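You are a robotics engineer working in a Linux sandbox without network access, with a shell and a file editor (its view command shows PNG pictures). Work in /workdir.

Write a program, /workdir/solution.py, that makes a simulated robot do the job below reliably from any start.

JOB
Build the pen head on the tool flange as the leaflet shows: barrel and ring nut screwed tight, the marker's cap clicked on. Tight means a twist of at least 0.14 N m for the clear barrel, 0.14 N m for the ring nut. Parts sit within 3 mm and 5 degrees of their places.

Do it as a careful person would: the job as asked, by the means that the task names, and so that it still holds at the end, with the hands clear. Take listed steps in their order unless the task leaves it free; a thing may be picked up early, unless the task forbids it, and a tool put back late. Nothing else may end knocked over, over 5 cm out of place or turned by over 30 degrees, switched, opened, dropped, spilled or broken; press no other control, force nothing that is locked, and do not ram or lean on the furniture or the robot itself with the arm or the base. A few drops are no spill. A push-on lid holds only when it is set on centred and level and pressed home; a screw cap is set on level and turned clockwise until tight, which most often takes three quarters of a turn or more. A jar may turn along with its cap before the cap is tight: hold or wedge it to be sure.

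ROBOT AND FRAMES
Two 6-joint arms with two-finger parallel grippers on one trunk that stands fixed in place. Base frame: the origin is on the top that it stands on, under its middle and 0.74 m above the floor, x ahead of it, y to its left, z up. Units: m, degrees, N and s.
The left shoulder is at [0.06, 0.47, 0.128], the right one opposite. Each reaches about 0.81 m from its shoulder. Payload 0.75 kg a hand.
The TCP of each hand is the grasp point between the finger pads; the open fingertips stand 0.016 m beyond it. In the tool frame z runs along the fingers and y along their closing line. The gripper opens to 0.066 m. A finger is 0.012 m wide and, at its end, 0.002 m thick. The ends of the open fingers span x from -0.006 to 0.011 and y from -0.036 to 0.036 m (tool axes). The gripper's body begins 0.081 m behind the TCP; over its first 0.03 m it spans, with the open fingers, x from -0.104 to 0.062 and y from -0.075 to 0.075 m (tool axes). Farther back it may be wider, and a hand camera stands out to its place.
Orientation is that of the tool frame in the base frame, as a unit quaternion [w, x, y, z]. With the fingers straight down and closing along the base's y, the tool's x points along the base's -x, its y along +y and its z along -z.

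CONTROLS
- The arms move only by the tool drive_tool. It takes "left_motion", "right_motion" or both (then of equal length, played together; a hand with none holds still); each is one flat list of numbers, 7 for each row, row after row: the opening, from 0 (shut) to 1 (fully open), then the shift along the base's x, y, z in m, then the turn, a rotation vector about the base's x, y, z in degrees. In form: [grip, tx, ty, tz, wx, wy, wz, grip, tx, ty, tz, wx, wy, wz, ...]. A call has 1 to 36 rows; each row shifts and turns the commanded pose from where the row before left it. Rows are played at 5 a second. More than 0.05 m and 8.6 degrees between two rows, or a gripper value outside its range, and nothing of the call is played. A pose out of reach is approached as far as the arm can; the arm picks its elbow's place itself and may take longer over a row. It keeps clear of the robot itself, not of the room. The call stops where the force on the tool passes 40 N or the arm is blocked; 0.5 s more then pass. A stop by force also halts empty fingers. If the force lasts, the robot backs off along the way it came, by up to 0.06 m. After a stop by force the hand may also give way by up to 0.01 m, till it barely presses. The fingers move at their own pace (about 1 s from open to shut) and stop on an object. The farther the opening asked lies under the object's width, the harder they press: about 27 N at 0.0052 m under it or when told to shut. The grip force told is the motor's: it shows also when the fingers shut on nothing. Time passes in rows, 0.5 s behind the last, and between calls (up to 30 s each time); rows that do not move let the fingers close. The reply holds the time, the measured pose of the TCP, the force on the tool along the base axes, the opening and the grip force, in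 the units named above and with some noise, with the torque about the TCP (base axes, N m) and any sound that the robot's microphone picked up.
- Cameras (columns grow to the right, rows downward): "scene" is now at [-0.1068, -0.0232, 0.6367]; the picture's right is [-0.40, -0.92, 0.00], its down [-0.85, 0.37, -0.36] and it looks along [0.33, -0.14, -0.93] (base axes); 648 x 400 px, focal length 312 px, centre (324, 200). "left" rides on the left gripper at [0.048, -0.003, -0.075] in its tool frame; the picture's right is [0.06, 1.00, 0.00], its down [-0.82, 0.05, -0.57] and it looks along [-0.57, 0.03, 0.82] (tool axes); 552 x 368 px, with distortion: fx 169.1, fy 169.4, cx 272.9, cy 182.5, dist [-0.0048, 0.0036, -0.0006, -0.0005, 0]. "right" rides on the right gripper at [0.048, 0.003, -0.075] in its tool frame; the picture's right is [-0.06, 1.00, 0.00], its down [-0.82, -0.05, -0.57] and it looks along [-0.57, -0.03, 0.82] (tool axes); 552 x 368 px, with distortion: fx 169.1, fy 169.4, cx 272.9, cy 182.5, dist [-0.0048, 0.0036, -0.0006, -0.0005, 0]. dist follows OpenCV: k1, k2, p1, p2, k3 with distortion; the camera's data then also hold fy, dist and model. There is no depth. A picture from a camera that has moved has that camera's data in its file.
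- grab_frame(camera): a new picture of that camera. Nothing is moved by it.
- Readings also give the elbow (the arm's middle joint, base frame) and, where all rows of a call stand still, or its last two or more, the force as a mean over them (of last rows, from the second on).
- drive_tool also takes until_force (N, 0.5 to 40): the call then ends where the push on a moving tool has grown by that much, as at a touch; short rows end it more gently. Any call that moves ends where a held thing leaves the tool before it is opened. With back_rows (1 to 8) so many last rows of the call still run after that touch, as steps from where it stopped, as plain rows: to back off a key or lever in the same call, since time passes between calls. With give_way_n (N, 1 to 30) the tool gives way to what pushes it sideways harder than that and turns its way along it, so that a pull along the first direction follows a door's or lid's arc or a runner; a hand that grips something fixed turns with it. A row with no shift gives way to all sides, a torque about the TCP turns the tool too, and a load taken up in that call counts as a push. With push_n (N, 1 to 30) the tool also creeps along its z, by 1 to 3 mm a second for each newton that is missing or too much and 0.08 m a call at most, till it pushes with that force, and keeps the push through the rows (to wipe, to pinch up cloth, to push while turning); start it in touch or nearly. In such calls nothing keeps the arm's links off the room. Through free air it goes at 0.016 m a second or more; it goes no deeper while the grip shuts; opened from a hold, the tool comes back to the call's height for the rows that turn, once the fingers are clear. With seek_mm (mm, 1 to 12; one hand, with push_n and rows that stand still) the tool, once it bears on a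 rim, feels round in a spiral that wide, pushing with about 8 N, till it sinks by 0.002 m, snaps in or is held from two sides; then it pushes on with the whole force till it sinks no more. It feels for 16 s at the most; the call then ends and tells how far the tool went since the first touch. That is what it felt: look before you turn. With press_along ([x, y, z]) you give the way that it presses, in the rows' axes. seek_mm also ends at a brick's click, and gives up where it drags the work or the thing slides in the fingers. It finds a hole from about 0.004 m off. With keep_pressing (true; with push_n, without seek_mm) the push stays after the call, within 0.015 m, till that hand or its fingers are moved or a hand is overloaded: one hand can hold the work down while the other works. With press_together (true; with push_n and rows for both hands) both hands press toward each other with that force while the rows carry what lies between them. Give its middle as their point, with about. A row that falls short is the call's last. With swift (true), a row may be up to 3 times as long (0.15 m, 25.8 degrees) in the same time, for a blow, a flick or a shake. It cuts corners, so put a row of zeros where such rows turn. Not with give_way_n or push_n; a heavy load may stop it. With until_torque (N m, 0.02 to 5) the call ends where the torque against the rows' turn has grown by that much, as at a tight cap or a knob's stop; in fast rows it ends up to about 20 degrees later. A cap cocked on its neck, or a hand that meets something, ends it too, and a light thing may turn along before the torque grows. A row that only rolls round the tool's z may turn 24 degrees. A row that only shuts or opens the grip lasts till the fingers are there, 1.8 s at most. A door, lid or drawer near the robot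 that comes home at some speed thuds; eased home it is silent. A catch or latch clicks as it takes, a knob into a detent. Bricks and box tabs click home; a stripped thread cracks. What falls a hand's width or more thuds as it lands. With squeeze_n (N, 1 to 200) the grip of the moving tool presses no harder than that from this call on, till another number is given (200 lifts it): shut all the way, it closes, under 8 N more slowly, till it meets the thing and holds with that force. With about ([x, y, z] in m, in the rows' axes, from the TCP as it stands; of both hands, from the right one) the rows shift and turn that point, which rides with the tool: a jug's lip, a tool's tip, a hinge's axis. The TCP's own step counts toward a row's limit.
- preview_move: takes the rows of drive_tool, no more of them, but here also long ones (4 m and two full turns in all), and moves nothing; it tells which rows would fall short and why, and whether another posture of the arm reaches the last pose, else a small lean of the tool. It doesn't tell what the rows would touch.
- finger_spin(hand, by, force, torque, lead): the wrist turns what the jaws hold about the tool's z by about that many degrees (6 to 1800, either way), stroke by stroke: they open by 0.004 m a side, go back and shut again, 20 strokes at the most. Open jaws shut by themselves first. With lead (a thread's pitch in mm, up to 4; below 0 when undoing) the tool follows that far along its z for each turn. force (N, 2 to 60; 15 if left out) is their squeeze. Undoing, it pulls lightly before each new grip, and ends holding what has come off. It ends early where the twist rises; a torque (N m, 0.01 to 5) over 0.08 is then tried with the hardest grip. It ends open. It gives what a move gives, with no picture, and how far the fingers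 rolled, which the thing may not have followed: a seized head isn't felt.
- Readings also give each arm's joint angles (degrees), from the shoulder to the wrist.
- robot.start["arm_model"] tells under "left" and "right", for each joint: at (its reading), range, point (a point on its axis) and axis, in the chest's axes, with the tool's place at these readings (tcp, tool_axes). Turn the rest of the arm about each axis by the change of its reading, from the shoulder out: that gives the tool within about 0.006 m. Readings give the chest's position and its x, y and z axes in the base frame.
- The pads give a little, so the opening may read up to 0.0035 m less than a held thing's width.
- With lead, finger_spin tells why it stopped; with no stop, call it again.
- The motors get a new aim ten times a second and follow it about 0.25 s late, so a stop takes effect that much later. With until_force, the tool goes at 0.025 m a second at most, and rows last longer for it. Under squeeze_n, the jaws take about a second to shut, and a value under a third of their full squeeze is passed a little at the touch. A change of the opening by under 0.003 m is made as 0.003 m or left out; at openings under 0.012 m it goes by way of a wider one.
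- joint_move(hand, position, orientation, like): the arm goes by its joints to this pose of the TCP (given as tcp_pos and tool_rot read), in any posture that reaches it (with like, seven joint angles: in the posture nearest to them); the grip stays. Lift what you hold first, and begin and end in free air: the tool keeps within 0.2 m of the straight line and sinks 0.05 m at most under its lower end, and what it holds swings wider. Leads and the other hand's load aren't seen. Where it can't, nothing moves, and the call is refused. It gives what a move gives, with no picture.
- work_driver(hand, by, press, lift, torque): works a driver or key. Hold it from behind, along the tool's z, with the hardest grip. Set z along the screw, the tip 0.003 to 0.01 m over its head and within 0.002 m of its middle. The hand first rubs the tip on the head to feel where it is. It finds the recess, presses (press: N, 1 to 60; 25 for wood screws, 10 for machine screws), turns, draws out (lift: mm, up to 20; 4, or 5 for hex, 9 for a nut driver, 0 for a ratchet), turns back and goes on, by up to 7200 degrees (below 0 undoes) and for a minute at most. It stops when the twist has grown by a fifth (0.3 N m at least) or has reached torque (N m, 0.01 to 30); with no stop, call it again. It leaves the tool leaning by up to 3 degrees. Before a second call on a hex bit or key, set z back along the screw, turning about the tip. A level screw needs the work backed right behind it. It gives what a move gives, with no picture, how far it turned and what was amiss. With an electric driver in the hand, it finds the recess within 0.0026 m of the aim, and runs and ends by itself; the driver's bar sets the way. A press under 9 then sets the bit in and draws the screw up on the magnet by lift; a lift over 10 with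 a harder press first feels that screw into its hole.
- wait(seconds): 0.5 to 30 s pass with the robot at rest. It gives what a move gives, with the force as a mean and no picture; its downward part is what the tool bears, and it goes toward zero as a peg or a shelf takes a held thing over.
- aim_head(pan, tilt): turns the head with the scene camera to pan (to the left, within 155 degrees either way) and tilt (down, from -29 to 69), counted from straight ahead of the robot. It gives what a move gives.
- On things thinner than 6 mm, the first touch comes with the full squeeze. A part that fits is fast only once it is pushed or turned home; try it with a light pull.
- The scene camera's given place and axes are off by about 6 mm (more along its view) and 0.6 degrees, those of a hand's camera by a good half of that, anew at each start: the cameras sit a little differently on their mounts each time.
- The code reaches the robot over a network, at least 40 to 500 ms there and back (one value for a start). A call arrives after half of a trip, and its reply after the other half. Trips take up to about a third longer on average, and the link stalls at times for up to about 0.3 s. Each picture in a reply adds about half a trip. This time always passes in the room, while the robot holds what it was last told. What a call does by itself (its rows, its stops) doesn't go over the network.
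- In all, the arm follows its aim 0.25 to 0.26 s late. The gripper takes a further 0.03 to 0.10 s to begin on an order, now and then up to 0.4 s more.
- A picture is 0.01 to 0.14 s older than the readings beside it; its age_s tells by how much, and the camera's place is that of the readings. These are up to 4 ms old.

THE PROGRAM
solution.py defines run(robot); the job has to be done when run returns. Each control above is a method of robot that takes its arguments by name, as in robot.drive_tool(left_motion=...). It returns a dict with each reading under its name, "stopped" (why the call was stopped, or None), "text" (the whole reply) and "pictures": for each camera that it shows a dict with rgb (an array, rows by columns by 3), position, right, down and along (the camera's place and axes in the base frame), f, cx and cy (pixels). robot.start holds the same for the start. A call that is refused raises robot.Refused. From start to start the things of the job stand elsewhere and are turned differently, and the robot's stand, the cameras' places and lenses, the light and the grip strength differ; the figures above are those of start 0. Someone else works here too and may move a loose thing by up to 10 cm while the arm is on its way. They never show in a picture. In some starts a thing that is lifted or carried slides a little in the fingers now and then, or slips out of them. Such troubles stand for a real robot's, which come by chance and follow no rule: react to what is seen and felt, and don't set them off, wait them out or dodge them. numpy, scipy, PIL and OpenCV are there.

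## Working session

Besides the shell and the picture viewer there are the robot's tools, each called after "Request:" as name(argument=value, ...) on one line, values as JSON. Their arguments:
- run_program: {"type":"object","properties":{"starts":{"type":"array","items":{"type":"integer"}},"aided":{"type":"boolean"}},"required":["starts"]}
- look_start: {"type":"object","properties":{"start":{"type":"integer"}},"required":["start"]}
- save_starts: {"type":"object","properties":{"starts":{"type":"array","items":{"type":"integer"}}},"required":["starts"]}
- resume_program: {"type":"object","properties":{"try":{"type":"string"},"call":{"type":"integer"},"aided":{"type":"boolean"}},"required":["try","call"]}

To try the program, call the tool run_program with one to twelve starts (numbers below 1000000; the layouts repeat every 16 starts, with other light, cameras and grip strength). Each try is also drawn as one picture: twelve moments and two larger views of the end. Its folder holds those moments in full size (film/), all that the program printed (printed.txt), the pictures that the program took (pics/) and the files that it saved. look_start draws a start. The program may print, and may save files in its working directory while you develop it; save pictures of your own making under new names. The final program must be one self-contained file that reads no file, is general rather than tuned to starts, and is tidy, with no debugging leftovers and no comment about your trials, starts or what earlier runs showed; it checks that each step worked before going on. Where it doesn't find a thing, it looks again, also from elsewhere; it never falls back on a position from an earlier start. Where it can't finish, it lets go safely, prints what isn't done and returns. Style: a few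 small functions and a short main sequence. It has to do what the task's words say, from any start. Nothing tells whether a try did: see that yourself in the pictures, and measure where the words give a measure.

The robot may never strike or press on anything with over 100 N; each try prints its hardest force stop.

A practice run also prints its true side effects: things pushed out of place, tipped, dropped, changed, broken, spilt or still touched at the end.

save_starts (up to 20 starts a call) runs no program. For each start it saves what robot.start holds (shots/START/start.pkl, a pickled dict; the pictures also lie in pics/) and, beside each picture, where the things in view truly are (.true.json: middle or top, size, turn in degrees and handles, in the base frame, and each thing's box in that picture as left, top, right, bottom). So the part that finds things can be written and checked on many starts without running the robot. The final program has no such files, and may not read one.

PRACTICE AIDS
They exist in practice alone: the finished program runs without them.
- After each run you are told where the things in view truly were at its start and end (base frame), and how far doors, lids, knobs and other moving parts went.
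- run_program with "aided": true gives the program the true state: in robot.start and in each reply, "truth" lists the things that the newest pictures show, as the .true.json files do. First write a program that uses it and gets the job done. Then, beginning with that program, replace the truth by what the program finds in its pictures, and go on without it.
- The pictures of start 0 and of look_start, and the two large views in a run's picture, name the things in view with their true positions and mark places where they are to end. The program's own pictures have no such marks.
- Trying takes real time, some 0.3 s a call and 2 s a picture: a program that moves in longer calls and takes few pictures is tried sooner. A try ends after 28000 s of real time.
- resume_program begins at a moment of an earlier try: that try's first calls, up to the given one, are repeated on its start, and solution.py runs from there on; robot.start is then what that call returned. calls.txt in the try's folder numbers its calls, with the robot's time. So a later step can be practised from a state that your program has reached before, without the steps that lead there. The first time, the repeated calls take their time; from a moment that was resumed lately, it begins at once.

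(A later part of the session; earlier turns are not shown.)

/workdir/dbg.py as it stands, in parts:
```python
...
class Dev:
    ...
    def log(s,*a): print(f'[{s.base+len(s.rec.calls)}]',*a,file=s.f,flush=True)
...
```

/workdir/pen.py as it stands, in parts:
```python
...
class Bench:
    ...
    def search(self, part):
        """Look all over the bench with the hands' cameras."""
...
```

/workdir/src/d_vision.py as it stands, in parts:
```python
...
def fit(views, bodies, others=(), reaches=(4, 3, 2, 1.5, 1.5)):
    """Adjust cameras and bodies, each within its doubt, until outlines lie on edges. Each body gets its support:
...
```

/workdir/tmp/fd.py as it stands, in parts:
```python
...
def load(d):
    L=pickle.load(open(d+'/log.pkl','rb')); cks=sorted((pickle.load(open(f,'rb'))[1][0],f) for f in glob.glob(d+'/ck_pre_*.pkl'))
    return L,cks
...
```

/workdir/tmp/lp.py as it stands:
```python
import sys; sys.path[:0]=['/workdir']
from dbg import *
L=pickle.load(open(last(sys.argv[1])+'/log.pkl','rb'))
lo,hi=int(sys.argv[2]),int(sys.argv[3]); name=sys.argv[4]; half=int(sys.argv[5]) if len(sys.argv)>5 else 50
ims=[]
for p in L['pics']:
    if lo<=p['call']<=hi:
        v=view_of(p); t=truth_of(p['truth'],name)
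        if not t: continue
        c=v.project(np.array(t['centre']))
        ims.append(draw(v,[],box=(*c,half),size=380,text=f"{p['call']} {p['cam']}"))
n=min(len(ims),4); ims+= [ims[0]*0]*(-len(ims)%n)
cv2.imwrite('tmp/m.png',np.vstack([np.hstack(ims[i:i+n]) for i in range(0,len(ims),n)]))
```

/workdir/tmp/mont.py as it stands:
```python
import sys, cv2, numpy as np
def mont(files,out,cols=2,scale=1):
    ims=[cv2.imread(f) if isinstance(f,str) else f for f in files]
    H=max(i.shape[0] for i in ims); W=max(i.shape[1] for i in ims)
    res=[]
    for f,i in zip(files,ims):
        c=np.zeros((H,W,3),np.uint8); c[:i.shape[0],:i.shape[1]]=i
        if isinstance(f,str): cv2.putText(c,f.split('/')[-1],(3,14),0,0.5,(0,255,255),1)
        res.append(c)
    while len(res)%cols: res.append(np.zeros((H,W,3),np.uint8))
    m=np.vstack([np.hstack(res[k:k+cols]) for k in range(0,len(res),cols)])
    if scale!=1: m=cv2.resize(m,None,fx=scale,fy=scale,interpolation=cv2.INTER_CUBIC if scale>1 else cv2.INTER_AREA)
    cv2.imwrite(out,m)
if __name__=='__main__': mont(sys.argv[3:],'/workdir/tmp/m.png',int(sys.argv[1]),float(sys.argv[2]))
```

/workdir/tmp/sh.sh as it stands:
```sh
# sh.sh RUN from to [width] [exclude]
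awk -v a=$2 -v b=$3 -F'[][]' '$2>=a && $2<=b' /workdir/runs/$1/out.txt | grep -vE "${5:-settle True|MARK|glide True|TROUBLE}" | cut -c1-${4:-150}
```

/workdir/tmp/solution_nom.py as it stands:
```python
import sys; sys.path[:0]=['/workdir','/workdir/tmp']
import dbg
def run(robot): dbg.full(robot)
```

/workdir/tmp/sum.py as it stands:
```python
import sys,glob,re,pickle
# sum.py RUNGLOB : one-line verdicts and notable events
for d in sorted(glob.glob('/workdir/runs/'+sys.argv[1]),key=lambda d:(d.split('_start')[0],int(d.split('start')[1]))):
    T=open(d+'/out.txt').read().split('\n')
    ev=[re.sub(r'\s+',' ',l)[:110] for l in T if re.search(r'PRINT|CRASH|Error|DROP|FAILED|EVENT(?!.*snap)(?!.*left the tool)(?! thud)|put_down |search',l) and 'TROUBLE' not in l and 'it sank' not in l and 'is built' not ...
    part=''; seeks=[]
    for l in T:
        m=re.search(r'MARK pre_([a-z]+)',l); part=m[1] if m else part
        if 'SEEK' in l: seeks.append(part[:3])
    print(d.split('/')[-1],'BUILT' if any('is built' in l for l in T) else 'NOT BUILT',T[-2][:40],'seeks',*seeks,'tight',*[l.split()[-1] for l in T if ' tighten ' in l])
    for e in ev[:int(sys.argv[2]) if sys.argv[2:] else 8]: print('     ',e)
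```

```bash
cd /workdir && sh tmp/sh.sh 045_start228 110 260 130 'MARK|TROUBLE|settle|glide|fit|find|look at|locate|back_off|identify'; sh tmp/sh.sh 045_start228 535 760 130 'MARK|TROUBLE|settle|glide|fit|find nut|look at|locate|back_off' | head -32
```

```text
[110]     DROP plunger [130.  30. 141.] yaw136 pitch1
[112] PRINT Setback: the plunger slipped out of the fingers.
[134]     examine plunger n9 [25.8 90.7  9.6] ax[-25.7 -51.1] z-0.07 T[27.1 89.7 11.8] t90
[134] pick  plunger
[137]     begin take the plunger: left n3 [142.  50.  19.] yaw153 pitch10
[140]     begin take the plunger: left n2 [142.  51.  19.] yaw153 pitch10
[152]     close_on left w0.0225 F33.0
[157] put_down  left
[159]     begin put the plunger down: left n2 [100. 198.  22.] yaw90 pitch-0
[185]     examine plunger n9 [ -7.8 228.    7.2] ax[-57.1  -2. ] z0.08 T[ -6.3 226.4  10.1] t90
[185] pick  plunger
[188]     begin take the plunger: left n3 [ 93. 197.  15.] yaw2 pitch-40
[191]     begin take the plunger: left n2 [ 90. 195.  15.] yaw1 pitch-40
[201]     close_on left w0.0198 F33.3
[205] put_down  left
[207]     begin put the plunger down: left n2 [ 91. 205.  21.] yaw150 pitch46
[232]     examine plunger n9 [-21.9 231.2  -3.2] ax[-0.5 -0.4] z1.00 T[-20.2 231.1  -0. ] t0
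[232] pick  plunger
[235]     begin take the plunger: left n3 [100. 199.  24.] yaw100 pitch-0
[238]     begin take the plunger: left n2 [100. 199.  24.] yaw100 pitch-0
[253]     close_on left w0.0198 F32.9
[257] set_in  left
[535]     DROP bush [  68. -269.  138.] yaw270 pitch-0
[537] PRINT Setback: the bush slipped out of the fingers.
[551]     find bush [ -86.  -250.5    0.1] ax[0. 0.] T[ -86.3 -249.    -0.1] t180
[562]     identify 1.17
[562]     examine bush n11 [ -86.4 -248.6   16.1] ax[ 0. -0.] z-1.00 T[ -86.3 -249.    16. ] t180
[562] pick  bush
[571]     begin take the bush: right n9 [  26. -281.   19.] yaw190 pitch40
[583]     begin take the bush: right n11 [  27. -279.   19.] yaw180 pitch40
[591]     close_on right w0.027 F33.1
[595] put_down  right
[597]     begin put the bush down: right n2 [   8. -240.   28.] yaw0 pitch-38
[613]     find bush [-129.9 -213.5    0.1] ax[0. 0.] T[-130.3 -208.    -0.1] t0
[622]     identify 0.22
[622] PRINT Setback: the bush is not where it was seen.
[625]     find bush [-129.9 -291.5    0.1] ax[0. 0.] T[-132.3 -286.    -0.1] t0
[639]     identify 1.31
[639]     examine bush n14 [-132.3 -285.4    0.1] ax[0. 0.] z1.00 T[-132.3 -286.    -0.1] t0
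[639] pick  bush
[643]     begin take the bush: right n4 [ -11. -314.   26.] yaw290 pitch-0
[645]     begin take the bush: right n1 [ -10. -314.   25.] yaw290 pitch-0
[652]     close_on right w0.0273 F33.2
[656] set_in  right
[661]     begin set the bush in: right n5 [123. -30. 140.] yaw210 pitch-0
[663]     begin watch: left n2 [122.  80. 263.] yaw90 pitch35
[665] pass_gate  right  
[675] pass_gate  right  
[694] rise  right bush
[700] inspect  right bush
[702]     begin watch: left n2 [122.  79. 219.] yaw90 pitch35
[704]     is_on_flange True
[712] pick  nut
[715]     begin take the nut: right n3 [  70. -190.   24.] yaw270 pitch-0
```

```bash
cd /workdir
cp -r src old/src_ctx7; cp tmp/solution_nom.py solution.py
```

```text
(no output)
```

Request:
run_program(starts=[412,413,414,415,416,417,418,419,420,421,422,423], aided=true)

```text
start 412: the program ran to its end; ended at 1030 s after 683 calls; force stops 0; side effects: none; picture: runs/046_start412/film.png
truly, at the start (base frame, m): long spring middle [0.103, 0.12, 0.012], turned 70.0 degrees; brass plunger middle [-0.037, 0.196, 0.012], turned -159.0 degrees; purple ink marker middle [0.147, -0.2, 0.068], turned -90.0 degrees; guide bush middle [0.066, -0.181, 0.008], turned -101.0 degrees; clear barrel middle [0.074, 0.207, 0.017], turned 46.0 degrees; ring nut middle [0.022, -0.096, 0.01], turned 87.0 degrees; purple marker cap middle [0.148, -0.26, 0.057], turned -90.0 degrees; leaflet middle [0.339, -0.045, 0.133], turned -91.0 degrees
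truly, at the end (base frame, m): long spring middle [0.117, -0.031, 0.044], turned 19.0 degrees; brass plunger middle [0.117, -0.03, 0.068], turned -169.0 degrees; purple ink marker middle [0.117, -0.03, 0.126], turned -129.0 degrees; clear barrel middle [0.117, -0.03, 0.072], turned 172.0 degrees; ring nut middle [0.117, -0.03, 0.125], turned 47.0 degrees; purple marker cap middle [0.118, -0.03, 0.179], turned -90.0 degrees; leaflet middle [0.339, -0.045, 0.133], turned -91.0 degrees; light switch rocker middle [0.435, -0.63, 0.403], turned to 7.0 degrees (shut -7.0, open 7.0)
truly, parts that move: light switch rocker turns from -7 (shut) to 7 (open) degrees: 7 at the start, 7 to 7 on the way, 7 at the end
The pen head is built.

start 413: the program ran to its end; ended at 1313 s after 734 calls; force stops 0; side effects: none; picture: runs/046_start413/film.png
truly, at the start (base frame, m): long spring middle [0.011, 0.16, 0.012], turned -117.0 degrees; brass plunger middle [0.014, 0.115, 0.012], turned -52.0 degrees; purple ink marker middle [0.147, -0.2, 0.068], turned -90.0 degrees; guide bush middle [0.264, -0.279, 0.008], turned 2.0 degrees; clear barrel middle [0.095, -0.117, 0.017], turned 156.0 degrees; ring nut middle [0.155, 0.076, 0.01], turned -43.0 degrees; purple marker cap middle [0.148, -0.26, 0.057], turned -90.0 degrees; leaflet middle [0.322, -0.003, 0.133], turned -91.0 degrees
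truly, at the end (base frame, m): long spring middle [0.117, -0.031, 0.044], turned -46.0 degrees; brass plunger middle [0.116, -0.03, 0.068], turned -20.0 degrees; purple ink marker middle [0.117, -0.03, 0.126], turned -139.0 degrees; clear barrel middle [0.117, -0.03, 0.072], turned -83.0 degrees; ring nut middle [0.117, -0.03, 0.125], turned -179.0 degrees; purple marker cap middle [0.118, -0.03, 0.179], turned -90.0 degrees; leaflet middle [0.322, -0.003, 0.133], turned -91.0 degrees; light switch rocker middle [0.435, -0.63, 0.403], turned to 7.0 degrees (shut -7.0, open 7.0)
truly, parts that move: light switch rocker turns from -7 (shut) to 7 (open) degrees: 7 at the start, 7 to 7 on the way, 7 at the end
The pen head is built.

start 414: the program ran to its end; ended at 1111 s after 693 calls; force stops 0; side effects: none; picture: runs/046_start414/film.png
truly, at the start (base frame, m): long spring middle [0.105, -0.066, 0.012], turned 74.0 degrees; brass plunger middle [0.002, 0.33, 0.012], turned -180.0 degrees; purple ink marker middle [0.147, -0.15, 0.068], turned -90.0 degrees; guide bush middle [-0.023, -0.243, 0.008], turned -23.0 degrees; clear barrel middle [0.095, 0.154, 0.017], turned 130.0 degrees; ring nut middle [0.278, -0.219, 0.01], turned 47.0 degrees; purple marker cap middle [0.148, -0.21, 0.057], turned -90.0 degrees; leaflet middle [0.29, 0.067, 0.133], turned -90.0 degrees
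truly, at the end (base frame, m): long spring middle [0.117, 0.02, 0.044], turned -6.0 degrees; brass plunger middle [0.117, 0.021, 0.068], turned -90.0 degrees; purple ink marker middle [0.117, 0.021, 0.126], turned -131.0 degrees; clear barrel middle [0.117, 0.02, 0.072], turned -7.0 degrees; ring nut middle [0.117, 0.02, 0.125], turned 128.0 degrees; purple marker cap middle [0.119, 0.021, 0.179], turned -90.0 degrees; leaflet middle [0.29, 0.067, 0.133], turned -90.0 degrees; light switch rocker middle [0.435, -0.58, 0.403], turned to 7.0 degrees (shut -7.0, open 7.0)
truly, parts that move: light switch rocker turns from -7 (shut) to 7 (open) degrees: 7 at the start, 7 to 7 on the way, 7 at the end
The pen head is built.

start 415: the program ran to its end; ended at 1022 s after 713 calls; force stops 0; side effects: none; picture: runs/046_start415/film.png
truly, at the start (base frame, m): long spring middle [0.196, -0.14, 0.012], turned -148.0 degrees; brass plunger middle [0.042, 0.092, 0.012], turned 154.0 degrees; purple ink marker middle [0.147, -0.2, 0.068], turned -90.0 degrees; guide bush middle [0.103, -0.133, 0.008], turned -115.0 degrees; clear barrel middle [0.156, 0.187, 0.017], turned -65.0 degrees; ring nut middle [-0.002, -0.105, 0.01], turned 118.0 degrees; purple marker cap middle [0.148, -0.26, 0.057], turned -90.0 degrees; leaflet middle [0.348, -0.051, 0.133], turned -89.0 degrees
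truly, at the end (base frame, m): long spring middle [0.117, -0.03, 0.044], turned 164.0 degrees; brass plunger middle [0.117, -0.029, 0.068], turned -155.0 degrees; purple ink marker middle [0.117, -0.03, 0.126], turned -130.0 degrees; clear barrel middle [0.117, -0.03, 0.072], turned 91.0 degrees; ring nut middle [0.117, -0.03, 0.125], turned -81.0 degrees; purple marker cap middle [0.118, -0.03, 0.179], turned -90.0 degrees; leaflet middle [0.348, -0.051, 0.133], turned -89.0 degrees; light switch rocker middle [0.435, -0.63, 0.403], turned to 7.0 degrees (shut -7.0, open 7.0)
truly, parts that move: light switch rocker turns from -7 (shut) to 7 (open) degrees: 7 at the start, 7 to 7 on the way, 7 at the end
The pen head is built.

start 416: the program ran to its end; ended at 1166 s after 790 calls; force stops 0; side effects: none; picture: runs/046_start416/film.png
truly, at the start (base frame, m): long spring middle [0.098, 0.143, 0.012], turned 157.0 degrees; brass plunger middle [-0.004, 0.174, 0.012], turned -79.0 degrees; purple ink marker middle [0.147, -0.2, 0.068], turned -90.0 degrees; guide bush middle [0.03, -0.221, 0.008], turned 104.0 degrees; clear barrel middle [0.185, -0.08, 0.017], turned -49.0 degrees; ring nut middle [0.013, -0.129, 0.01], turned 75.0 degrees; purple marker cap middle [0.148, -0.26, 0.057], turned -90.0 degrees; leaflet middle [0.342, -0.027, 0.133], turned -91.0 degrees
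truly, at the end (base frame, m): long spring middle [0.117, -0.031, 0.044], turned -143.0 degrees; brass plunger middle [0.117, -0.03, 0.068], turned -10.0 degrees; purple ink marker middle [0.117, -0.03, 0.126], turned -130.0 degrees; clear barrel middle [0.117, -0.03, 0.072], turned -15.0 degrees; ring nut middle [0.117, -0.03, 0.125], turned 36.0 degrees; purple marker cap middle [0.118, -0.03, 0.179], turned -91.0 degrees; leaflet middle [0.342, -0.027, 0.133], turned -91.0 degrees; light switch rocker middle [0.435, -0.63, 0.403], turned to 7.0 degrees (shut -7.0, open 7.0)
truly, parts that move: light switch rocker turns from -7 (shut) to 7 (open) degrees: 7 at the start, 7 to 7 on the way, 7 at the end
The pen head is built.

start 417: the program ran to its end; ended at 1095 s after 695 calls; force stops 0; side effects: none; picture: runs/046_start417/film.png
truly, at the start (base frame, m): long spring middle [0.079, -0.071, 0.012], turned -80.0 degrees; brass plunger middle [0.139, 0.134, 0.012], turned 120.0 degrees; purple ink marker middle [0.147, -0.15, 0.068], turned -90.0 degrees; guide bush middle [0.005, -0.121, 0.008], turned 152.0 degrees; clear barrel middle [0.18, -0.063, 0.017], turned 93.0 degrees; ring nut middle [0.181, -0.323, 0.01], turned 21.0 degrees; purple marker cap middle [0.148, -0.21, 0.057], turned -90.0 degrees
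truly, at the end (base frame, m): long spring middle [0.117, 0.021, 0.044], turned -147.0 degrees; brass plunger middle [0.117, 0.021, 0.068], turned 164.0 degrees; purple ink marker middle [0.117, 0.02, 0.126], turned -136.0 degrees; clear barrel middle [0.117, 0.02, 0.072], turned -94.0 degrees; ring nut middle [0.117, 0.02, 0.125], turned -1.0 degrees; purple marker cap middle [0.119, 0.02, 0.179], turned -89.0 degrees; leaflet middle [0.345, 0.057, 0.133], turned -91.0 degrees; light switch rocker middle [0.435, -0.58, 0.403], turned to 7.0 degrees (shut -7.0, open 7.0)
truly, parts that move: light switch rocker turns from -7 (shut) to 7 (open) degrees: 7 at the start, 7 to 7 on the way, 7 at the end
The pen head is built.

start 418: the program ran to its end; ended at 1058 s after 675 calls; force stops 0; side effects: none; picture: runs/046_start418/film.png
truly, at the start (base frame, m): long spring middle [0.076, 0.318, 0.012], turned 145.0 degrees; brass plunger middle [0.147, 0.22, 0.012], turned -133.0 degrees; purple ink marker middle [0.147, -0.2, 0.068], turned -90.0 degrees; guide bush middle [0.068, -0.232, 0.008], turned -48.0 degrees; clear barrel middle [0.072, 0.184, 0.017], turned 60.0 degrees; ring nut middle [-0.007, -0.216, 0.01], turned -52.0 degrees; purple marker cap middle [0.148, -0.26, 0.057], turned -90.0 degrees; leaflet middle [0.31, -0.043, 0.133], turned -95.0 degrees
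truly, at the end (base frame, m): long spring middle [0.117, -0.03, 0.044], turned 180.0 degrees; brass plunger middle [0.117, -0.029, 0.068], turned -121.0 degrees; purple ink marker middle [0.117, -0.029, 0.126], turned -135.0 degrees; clear barrel middle [0.117, -0.03, 0.072], turned -29.0 degrees; ring nut middle [0.117, -0.03, 0.125], turned -121.0 degrees; purple marker cap middle [0.118, -0.029, 0.179], turned -90.0 degrees; leaflet middle [0.31, -0.043, 0.133], turned -95.0 degrees; light switch rocker middle [0.435, -0.63, 0.403], turned to 7.0 degrees (shut -7.0, open 7.0)
truly, parts that move: light switch rocker turns from -7 (shut) to 7 (open) degrees: 7 at the start, 7 to 7 on the way, 7 at the end
The pen head is built.

start 419: the program ran to its end; ended at 934 s after 680 calls; force stops 0; side effects: none; picture: runs/046_start419/film.png
truly, at the start (base frame, m): long spring middle [0.165, 0.144, 0.012], turned -50.0 degrees; brass plunger middle [0.074, 0.177, 0.012], turned -16.0 degrees; purple ink marker middle [0.147, -0.2, 0.068], turned -90.0 degrees; guide bush middle [0.16, -0.13, 0.008], turned -134.0 degrees; clear barrel middle [0.057, -0.162, 0.017], turned -147.0 degrees; ring nut middle [-0.033, -0.19, 0.01], turned 11.0 degrees; purple marker cap middle [0.148, -0.26, 0.057], turned -90.0 degrees; leaflet middle [0.338, -0.03, 0.133], turned -90.0 degrees
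truly, at the end (base frame, m): long spring middle [0.117, -0.031, 0.044], turned -10.0 degrees; brass plunger middle [0.118, -0.03, 0.068], turned 43.0 degrees; purple ink marker middle [0.117, -0.03, 0.126], turned -131.0 degrees; clear barrel middle [0.117, -0.03, 0.072], turned -15.0 degrees; ring nut middle [0.117, -0.03, 0.125], turned -69.0 degrees; purple marker cap middle [0.118, -0.03, 0.179], turned -91.0 degrees; leaflet middle [0.338, -0.03, 0.133], turned -90.0 degrees; light switch rocker middle [0.435, -0.63, 0.403], turned to 7.0 degrees (shut -7.0, open 7.0)
truly, parts that move: light switch rocker turns from -7 (shut) to 7 (open) degrees: 7 at the start, 7 to 7 on the way, 7 at the end
The pen head is built.

start 420: the program ran to its end; ended at 1124 s after 678 calls; force stops 0; side effects: none; picture: runs/046_start420/film.png
truly, at the start (base frame, m): long spring middle [0.086, -0.136, 0.012], turned 104.0 degrees; brass plunger middle [0.139, 0.176, 0.012], turned 139.0 degrees; purple ink marker middle [0.147, -0.2, 0.068], turned -90.0 degrees; guide bush middle [0.061, -0.274, 0.008], turned -143.0 degrees; clear barrel middle [0.046, 0.136, 0.017], turned -32.0 degrees; ring nut middle [0.064, -0.19, 0.01], turned 105.0 degrees; purple marker cap middle [0.148, -0.26, 0.057], turned -90.0 degrees; leaflet middle [0.293, 0.011, 0.133], turned -85.0 degrees
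truly, at the end (base frame, m): long spring middle [0.117, -0.03, 0.044], turned 56.0 degrees; brass plunger middle [0.117, -0.03, 0.068], turned -169.0 degrees; purple ink marker middle [0.117, -0.03, 0.126], turned -134.0 degrees; clear barrel middle [0.117, -0.03, 0.072], turned 95.0 degrees; ring nut middle [0.117, -0.03, 0.125], turned 44.0 degrees; purple marker cap middle [0.118, -0.03, 0.179], turned -91.0 degrees; leaflet middle [0.293, 0.011, 0.133], turned -85.0 degrees; light switch rocker middle [0.435, -0.63, 0.403], turned to 7.0 degrees (shut -7.0, open 7.0)
truly, parts that move: light switch rocker turns from -7 (shut) to 7 (open) degrees: 7 at the start, 7 to 7 on the way, 7 at the end
The pen head is built.

start 421: the program ran to its end; ended at 1559 s after 1041 calls; force stops 0; side effects: none; picture: runs/046_start421/film.png
truly, at the start (base frame, m): long spring middle [0.192, 0.109, 0.012], turned -17.0 degrees; brass plunger middle [0.039, 0.226, 0.012], turned 16.0 degrees; purple ink marker middle [0.147, -0.2, 0.068], turned -90.0 degrees; guide bush middle [0.198, -0.008, 0.008], turned -20.0 degrees; clear barrel middle [0.168, -0.094, 0.017], turned 17.0 degrees; ring nut middle [0.035, -0.188, 0.01], turned -69.0 degrees; purple marker cap middle [0.148, -0.26, 0.057], turned -90.0 degrees; leaflet middle [0.336, -0.04, 0.133], turned -91.0 degrees
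truly, at the end (base frame, m): long spring middle [0.117, -0.031, 0.044], turned 9.0 degrees; brass plunger middle [0.118, -0.03, 0.068], turned -41.0 degrees; purple ink marker middle [0.117, -0.03, 0.126], turned -130.0 degrees; clear barrel middle [0.117, -0.03, 0.072], turned 26.0 degrees; ring nut middle [0.117, -0.03, 0.125], turned -143.0 degrees; purple marker cap middle [0.117, -0.031, 0.179], turned -90.0 degrees; leaflet middle [0.336, -0.04, 0.133], turned -91.0 degrees; light switch rocker middle [0.435, -0.63, 0.403], turned to 7.0 degrees (shut -7.0, open 7.0)
truly, parts that move: light switch rocker turns from -7 (shut) to 7 (open) degrees: 7 at the start, 7 to 7 on the way, 7 at the end
The pen head is built.

start 422: the program ran to its end; ended at 993 s after 701 calls; force stops 0; side effects: none; picture: runs/046_start422/film.png
truly, at the start (base frame, m): long spring middle [0.054, 0.278, 0.012], turned 118.0 degrees; brass plunger middle [-0.056, 0.161, 0.012], turned 116.0 degrees; purple ink marker middle [0.147, -0.15, 0.068], turned -90.0 degrees; guide bush middle [0.013, -0.188, 0.008], turned -97.0 degrees; clear barrel middle [0.105, 0.093, 0.017], turned -8.0 degrees; ring nut middle [-0.014, -0.103, 0.01], turned -130.0 degrees; purple marker cap middle [0.148, -0.21, 0.057], turned -90.0 degrees; leaflet middle [0.312, -0.103, 0.133], turned -91.0 degrees
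truly, at the end (base frame, m): long spring middle [0.117, 0.02, 0.044], turned -174.0 degrees; brass plunger middle [0.117, 0.019, 0.068], turned -154.0 degrees; purple ink marker middle [0.117, 0.019, 0.126], turned -135.0 degrees; clear barrel middle [0.117, 0.02, 0.072], turned 87.0 degrees; ring nut middle [0.117, 0.02, 0.125], turned 6.0 degrees; purple marker cap middle [0.118, 0.019, 0.179], turned -90.0 degrees; leaflet middle [0.312, -0.103, 0.133], turned -91.0 degrees; light switch rocker middle [0.435, -0.58, 0.403], turned to 7.0 degrees (shut -7.0, open 7.0)
truly, parts that move: light switch rocker turns from -7 (shut) to 7 (open) degrees: 7 at the start, 7 to 7 on the way, 7 at the end
The pen head is built.

start 423: the program ran to its end; ended at 1193 s after 704 calls; force stops 0; side effects: none; picture: runs/046_start423/film.png
truly, at the start (base frame, m): long spring middle [0.19, -0.111, 0.012], turned 101.0 degrees; brass plunger middle [-0.045, -0.203, 0.012], turned -53.0 degrees; purple ink marker middle [0.147, -0.2, 0.068], turned -90.0 degrees; guide bush middle [0.164, 0.051, 0.008], turned 138.0 degrees; clear barrel middle [0.036, 0.162, 0.017], turned -52.0 degrees; ring nut middle [0.003, -0.125, 0.01], turned 60.0 degrees; purple marker cap middle [0.148, -0.26, 0.057], turned -90.0 degrees; leaflet middle [0.323, -0.016, 0.133], turned -90.0 degrees
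truly, at the end (base frame, m): long spring middle [0.117, -0.029, 0.044], turned 39.0 degrees; brass plunger middle [0.118, -0.03, 0.068], turned -133.0 degrees; purple ink marker middle [0.117, -0.03, 0.126], turned -130.0 degrees; clear barrel middle [0.117, -0.03, 0.072], turned 96.0 degrees; ring nut middle [0.117, -0.03, 0.125], turned -133.0 degrees; purple marker cap middle [0.118, -0.03, 0.179], turned -90.0 degrees; leaflet middle [0.323, -0.016, 0.133], turned -90.0 degrees; light switch rocker middle [0.435, -0.63, 0.403], turned to 7.0 degrees (shut -7.0, open 7.0)
truly, parts that move: light switch rocker turns from -7 (shut) to 7 (open) degrees: 7 at the start, 7 to 7 on the way, 7 at the end
The pen head is built.
```

```bash
cd /workdir && cp old/solution_041.py solution.py; python3 tmp/sum.py '046_*' 6
```

```text
046_start412 BUILT [683] END real 750s cpu 87s seeks tight 0.39 0.21
046_start413 BUILT [734] END real 837s cpu 97s seeks tight 0.41 0.34
046_start414 BUILT [693] END real 751s cpu 86s seeks tight 0.29 0.32
046_start415 BUILT [713] END real 759s cpu 103s seeks mar tight 0.45 0.36
      [95] PRINT Setback: the plunger is no longer where it was seen.
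046_start416 BUILT [790] END real 811s cpu 102s seeks spr spr spr tight 0.38 0.27
      [40] PRINT Setback: the spring is no longer where it was seen.
046_start417 BUILT [695] END real 747s cpu 85s seeks tight 0.34 0.43
046_start418 BUILT [675] END real 716s cpu 80s seeks spr mar tight 0.51 0.35
046_start419 BUILT [680] END real 697s cpu 80s seeks tight 0.32 0.31
046_start420 BUILT [678] END real 770s cpu 96s seeks tight 0.36 0.25
046_start421 BUILT [1041] END real 977s cpu 164s seeks spr mar tight 0.41 0.23
      [129] PRINT Setback: the plunger does not sit right.
      [173] put_down right
      [257] PRINT Setback: the plunger does not sit right.
      [303] put_down right
      [386] PRINT Setback: the plunger does not sit right.
      [710] PRINT Setback: the bush is no longer where it was seen.
046_start422 BUILT [701] END real 714s cpu 79s seeks spr mar tight 0.41 0.22
046_start423 BUILT [704] END real 796s cpu 91s seeks tight 0.47 0.33
```

```bash
cd /workdir && sh tmp/sh.sh 046_start421 60 130 170 'MARK|TROUBLE|settle True|glide True|find'; sh tmp/sh.sh 046_start421 228 258 170 'MARK|TROUBLE|settle True|find' | tail -12
```

```text
[62]     begin set the spring in: left n4 [124. -29.  60.] yaw150 pitch0
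[62] pass_gate  left  
[71]     glide False n6 gap[  1.    0.  -16.9] f[-0.7, 5.4, -0.1] foot 44.9
[72]     SEEK [-2.5  0.7 30.2] ax[-0.5  0.7] None
[76]     settle False n4 gap[ 3.9 -1.5  0.3] 0.8
[77] rise  left spring
[84] locate  plunger
[85] pick  plunger
[88]     begin take the plunger: left n3 [ 43. 230.  27.] yaw80 pitch-0
[89]   fit3 plunger s0.58 [-79.8 255.8   0.1] ax[0. 0.] T[-78.3 256.   -0. ] t0
[91]     begin take the plunger: left n2 [ 42. 226.  27.] yaw80 pitch-0
[94]   fit4 plunger s0.63 [-79.8 256.3  -0.2] ax[0. 0.] T[-78.3 256.   -0. ] t0
[99]     close_on left w0.02 F22.6
[103] set_in  left
[105]     begin set the plunger in: left n2 [124. -29.  85.] yaw150 pitch-0
[107]     begin watch: right n2 [ 122. -137.  131.] yaw270 pitch35
[109]   fit5 plunger s0.56 [-5.2 -1.3 70.5] ax[-1.  -0.6] T[-4.1 -1.9 70. ] t1 flange s0.83
[109]   fit6 plunger s0.64 [-4.8 -1.5 71.2] ax[-4.9  0.6] T[-3.3 -2.1 70. ] t1 flange s0.83
[109] pass_gate  left  
[117]   fit7 plunger s0.64 [-0.2  0.2 60.1] ax[-0.3 -0.5] T[ 0.8  0.1 60. ] t0 flange s0.83
[117]   fit8 plunger s0.63 [ 0.   0.  60.4] ax[-2.1  0.1] T[ 1.2 -0.  60. ] t0 flange s0.83
[121]     glide False n4 gap[-0.3 -2.9 -4.2] f[-1.3, 7.5, -1.1] foot 56.3
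[122] rise  left plunger
[125] inspect  left plunger
[127]     begin watch: right n2 [ 122. -135.  140.] yaw270 pitch35
[129]   fit9 plunger s0.67 [ 0.4  3.2 56.1] ax[-0. -0.] T[ 0.7  3.  56. ] t0 flange s0.83
[129]   fit10 plunger s0.64 [ 1.1  3.4 56.3] ax[-3.5  0. ] T[ 1.4  3.  56. ] t0 flange s0.83
[129]     is_on_flange True
[129] PRINT Setback: the plunger does not sit right.
[129] back_off 
[243]   fit17 plunger s0.63 [-0.7  0.  60.8] ax[0.3 0. ] T[-1.4  1.  62. ] t0 flange s0.85
[243]   fit18 plunger s0.65 [-0.4 -0.1 61.2] ax[-2.  -0.9] T[-0.9  1.2 62. ] t0 flange s0.85
[249]     glide False n6 gap[-0.7 -2.1 -2.2] f[1.1, 0.4, 5.1] foot 54.2
[250] rise  right plunger
[253]     glide True n3 gap[-0.2 -0.3  0.5] f[-0.7, 1.1, -2.8]
[253] inspect  right plunger
[255]     begin watch: left n2 [123.  65. 138.] yaw90 pitch35
[257]   fit19 plunger s0.70 [ 0.4  3.  55.3] ax[-0. -0.] T[-0.3  4.  56. ] t0 flange s0.88
[257]   fit20 plunger s0.71 [ 0.8  3.1 55.4] ax[-2.2 -0.9] T[ 0.2  4.2 56. ] t0 flange s0.88
[257]     is_on_flange True
[257] PRINT Setback: the plunger does not sit right.
[257] back_off 
```

```bash
cd /workdir && python3 - <<'EOF'
import sys; sys.path.insert(0,'/workdir')
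from dbg import *
L=pickle.load(open('/workdir/runs/046_start421/log.pkl','rb')); prev=None
for p in L['pics']:
    s=' '.join(f"{t['name'].split()[-1]}{[round(x*1000) for x in t['centre']]}t{t['tilt']}" for t in p['truth'] or [] if t['name'].split()[-1] in('spring','plunger'))
    if 80<p['call']<430 and s!=prev: print(p['call'],p['cam'],s)
    prev=s
EOF
python3 tmp/lp.py 046_start421 126 129 plunger 45
```

```text
85 scene spring[117, -29, 44]t0 plunger[39, 226, 12]t0
108 left spring[117, -29, 44]t0 plunger[112, -32, 82]t1
109 right spring[117, -29, 44]t0 plunger[113, -32, 82]t1
116 left spring[117, -29, 44]t0 plunger[118, -30, 72]t0
128 left spring[117, -29, 44]t0 plunger[118, -27, 68]t0
196 scene spring[117, -29, 44]t0 plunger[16, -121, 12]t0
234 left spring[117, -29, 44]t0 plunger[116, -25, 89]t1
242 left spring[117, -29, 44]t0 plunger[116, -29, 74]t0
256 left spring[117, -29, 44]t0 plunger[117, -26, 68]t0
326 scene spring[117, -29, 44]t0 plunger[16, -121, 12]t0
362 left spring[117, -29, 44]t0 plunger[116, -27, 89]t3
373 left spring[117, -29, 44]t0 plunger[118, -29, 71]t3
385 left spring[117, -30, 44]t0 plunger[117, -32, 68]t0
```

View /workdir/tmp/m.png

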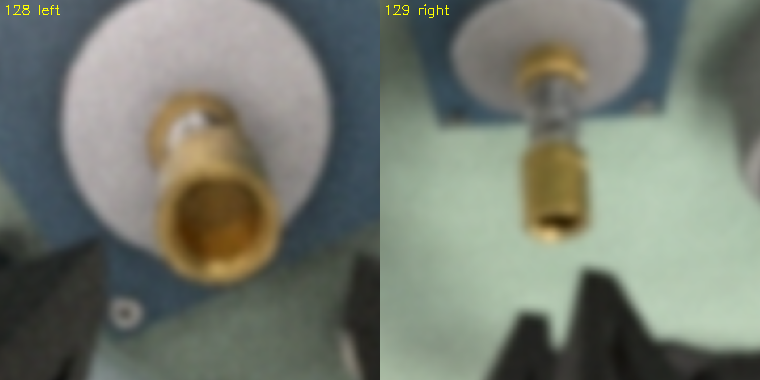

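```bash
cd /workdir && sh tmp/sh.sh 046_start416 44 140 170 'MARK|TROUBLE|find' | head -42; grep -h -A1 "SEEK" runs/04[56]_*/out.txt | grep SEEK | awk '{print $2,$3,$4,$5,$6}' | grep -E " (2[0-9]|3[0-9]|4[0-9]|5[0-9])\.[0-9 ]\]" | tr '\n' ';'
```

```text
[53]     glide True n12 gap[ 0.5 -0.1 -1.4] f[-1.5, 4.7, -2.9]
[56]     glide True n0 gap[0. 0. 0.] f[1.6, 1.4, 0.7]
[56] locate  spring
[60]     begin look at the spring: left n3 [117. 278. 104.] yaw120 pitch25
[63]     begin look at the spring: left n2 [173. 255. 104.] yaw30 pitch25
[66]     identify 0.72
[66]     examine spring n9 [  7.7 265.2   0. ] ax[0. 0.] z1.00 T[ 10.7 264.    0. ] t0
[66] pick  spring
[69]     begin take the spring: left n3 [130. 236.  27.] yaw110 pitch-0
[70]   fit1 spring s0.48 [  8.4 268.4  -0.1] ax[-0. -0.] T[ 10.7 264.    0. ] t0
[72]     begin take the spring: left n2 [130. 239.  27.] yaw110 pitch-0
[74]     settle True n2 gap[-1.1 -0.2 -0.1] 0.5
[75]   fit2 spring s0.38 [  8.1 268.5  -0. ] ax[-0. -0.] T[ 10.7 264.    0. ] t0
[76]     settle True n1 gap[-0.2  0.1  1.3] 0.5
[79]     glide True n3 gap[ 1.3  0.6 -0.2] f[0.1, -1.2, 2.7]
[80]     settle True n1 gap[-0.1 -0.4  1.3] 0.2
[81]     close_on left w0.0158 F33.0
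[86]     glide True n5 gap[-0.5  0.1 -0.7] f[0.2, -0.3, -1.8] foot 46.9
[86] set_in  left
[88]     begin set the spring in: left n2 [123. -28.  60.] yaw150 pitch-0
[88] pass_gate  left  
[90]     glide True n2 gap[-0.9  1.2 -0.1] f[0.1, -1.7, 2.0] foot 57.1
[98]     settle False n8 gap[ 0.6 -0.5  1.4] 0.8
[106]     settle False n8 gap[ 0.   0.7 -1.3] 0.5
[111]     settle True n5 gap[ 0.2  0.2 -1. ] 0.3
[117]     glide False n6 gap[ -0.4   0.2 -19.7] f[-1.2, 2.0, 5.0] foot 47.7
[118]     SEEK [-1.8  1.8 33.4] ax[ 0.2 -1.3] it sank and bears again, or is held from
[118]     drive left EVENT  stopped in row 3 (left hand): it sank and bears again, or is held from two sides; the commanded pose is now the measured one
[122]     settle False n4 gap[ 1.7 -0.5 -2.1] 0.3
[125]     glide False n3 gap[-0.1  0.9 16.6] f[-2.4, -1.0, 1.3] foot 40.4
[133]     settle False n8 gap[0.5 1.  0.7] 0.2
[135]     settle True n2 gap[0.  0.  0.5] 0.3
SEEK [-1.3 -1.1 31.6] ax[-0.1;SEEK [-1. 2.2 22.4] ax[;SEEK [-1.4 1.4 31.9] ax[0.1;SEEK [-1.9 0.8 34.6] ax[;SEEK [-1.8 1.8 33.4] ax[;SEEK [-2. 1.6 34.9] ax[;SEEK [-2.5 2.5 34. ];SEEK [-2.8 2.5 33.1] ax[-0.2;SEEK [-2.5 0.7 30.2] ax[-0.5;SEEK [-1.2 1.8 29.4] ax[;
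```

```bash
cd /workdir && cat > tmp/spr.py <<'EOF'
import sys,glob,re,numpy as np
np.set_printoptions(suppress=True,precision=1,linewidth=200)
D={}
for d in sorted(sum([glob.glob('/workdir/runs/'+g) for g in sys.argv[1:]],[])):
    if not glob.glob(d+'/out.txt'): continue
    yaw=None; F=[]
    for l in open(d+'/out.txt'):
        m=re.search(r'begin take the (\w+).*yaw(\d+) pitch(-?\d+)',l)
        if m: yaw=np.radians(int(m[2])); pitch=int(m[3])
        m=re.search(r'\[(\d+)\]\s+fit\d+ (\w+) s([\d.]+) \[(.*?)\] ax\[(.*?)\] T\[(.*?)\] t(\d+)$',l.strip())
        if m and m[7]=='0' and yaw is not None:
            e=np.array(m[4].split(),float)-np.array(m[6].split(),float); F.append((m[2],e[0]*np.cos(yaw)+e[1]*np.sin(yaw),-e[0]*np.sin(yaw)+e[1]*np.cos(yaw),float(m[3]),d.split('/')[-1],m[1]))
        if 'close_on' in l and F: D.setdefault(F[-1][0],[]).append(F[-1][1:]); F=[]
for k,v in D.items():
    a=np.array([x[:3] for x in v]); a=a[np.abs(a[:,0])<20]; print(k,len(a),'along',np.percentile(a[:,0],[0,10,50,90,100]),'across',np.percentile(a[:,1],[0,10,50,90,100]))
print(*[f'{x[0]:.1f}:{x[3]}@{x[4]}' for x in sorted(D['spring'],key=lambda x:-abs(x[0]))[:8]])
EOF
python3 tmp/spr.py '039_*' '04[0256]_*'
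```

```text
spring 62 along [-4.6 -0.1  1.7  3.5  5.1] across [-2.  -1.3  0.4  2.9  4.5]
plunger 98 along [-4.5 -1.6  0.5  2.   4.7] across [-2.6 -1.3  0.6  3.3  4.6]
marker 50 along [-0.7 -0.3  0.9  2.1  3.2] across [-2.7 -2.   0.   1.4  2.5]
bush 58 along [-2.8 -0.7  0.5  2.3  4. ] across [-3.2 -1.6  0.   2.2  3.3]
nut 48 along [-1.4 -0.8  0.4  1.8  6.4] across [-4.6 -2.  -0.5  1.9  3.3]
cap 44 along [-2.3 -0.4  1.8  4.8  6.4] across [-2.2 -1.4 -0.2  0.3  1.2]
barrel 2 along [-1.9 -1.8 -1.2 -0.7 -0.6] across [-2.8 -2.7 -2.1 -1.5 -1.4]
5.1:046_start416@75 5.1:039_start105@75 4.7:040_start210@46 -4.6:040_start205@75 4.5:040_start201@44 4.0:046_start418@44 3.6:045_start231@48 3.6:046_start419@45
```

```bash
cd /workdir && python3 - <<'EOF'
import cv2,numpy as np,re
ims=[]
for r in '046_start416 046_start418 046_start419 046_start421 046_start422 046_start412 046_start413 046_start414 046_start417 046_start420'.split():
    T=open(f'runs/{r}/out.txt').read(); T=T[:T.index('close_on')]; n=re.findall(r'fit(\d+) spring',T)[-1]
    ims.append(cv2.imread(f'runs/{r}/ov/{int(n):03d}.png'))
cv2.imwrite('tmp/m.png',np.vstack([np.hstack(ims[:5]),np.hstack(ims[5:])]))
EOF
```

```text
(no output)
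```

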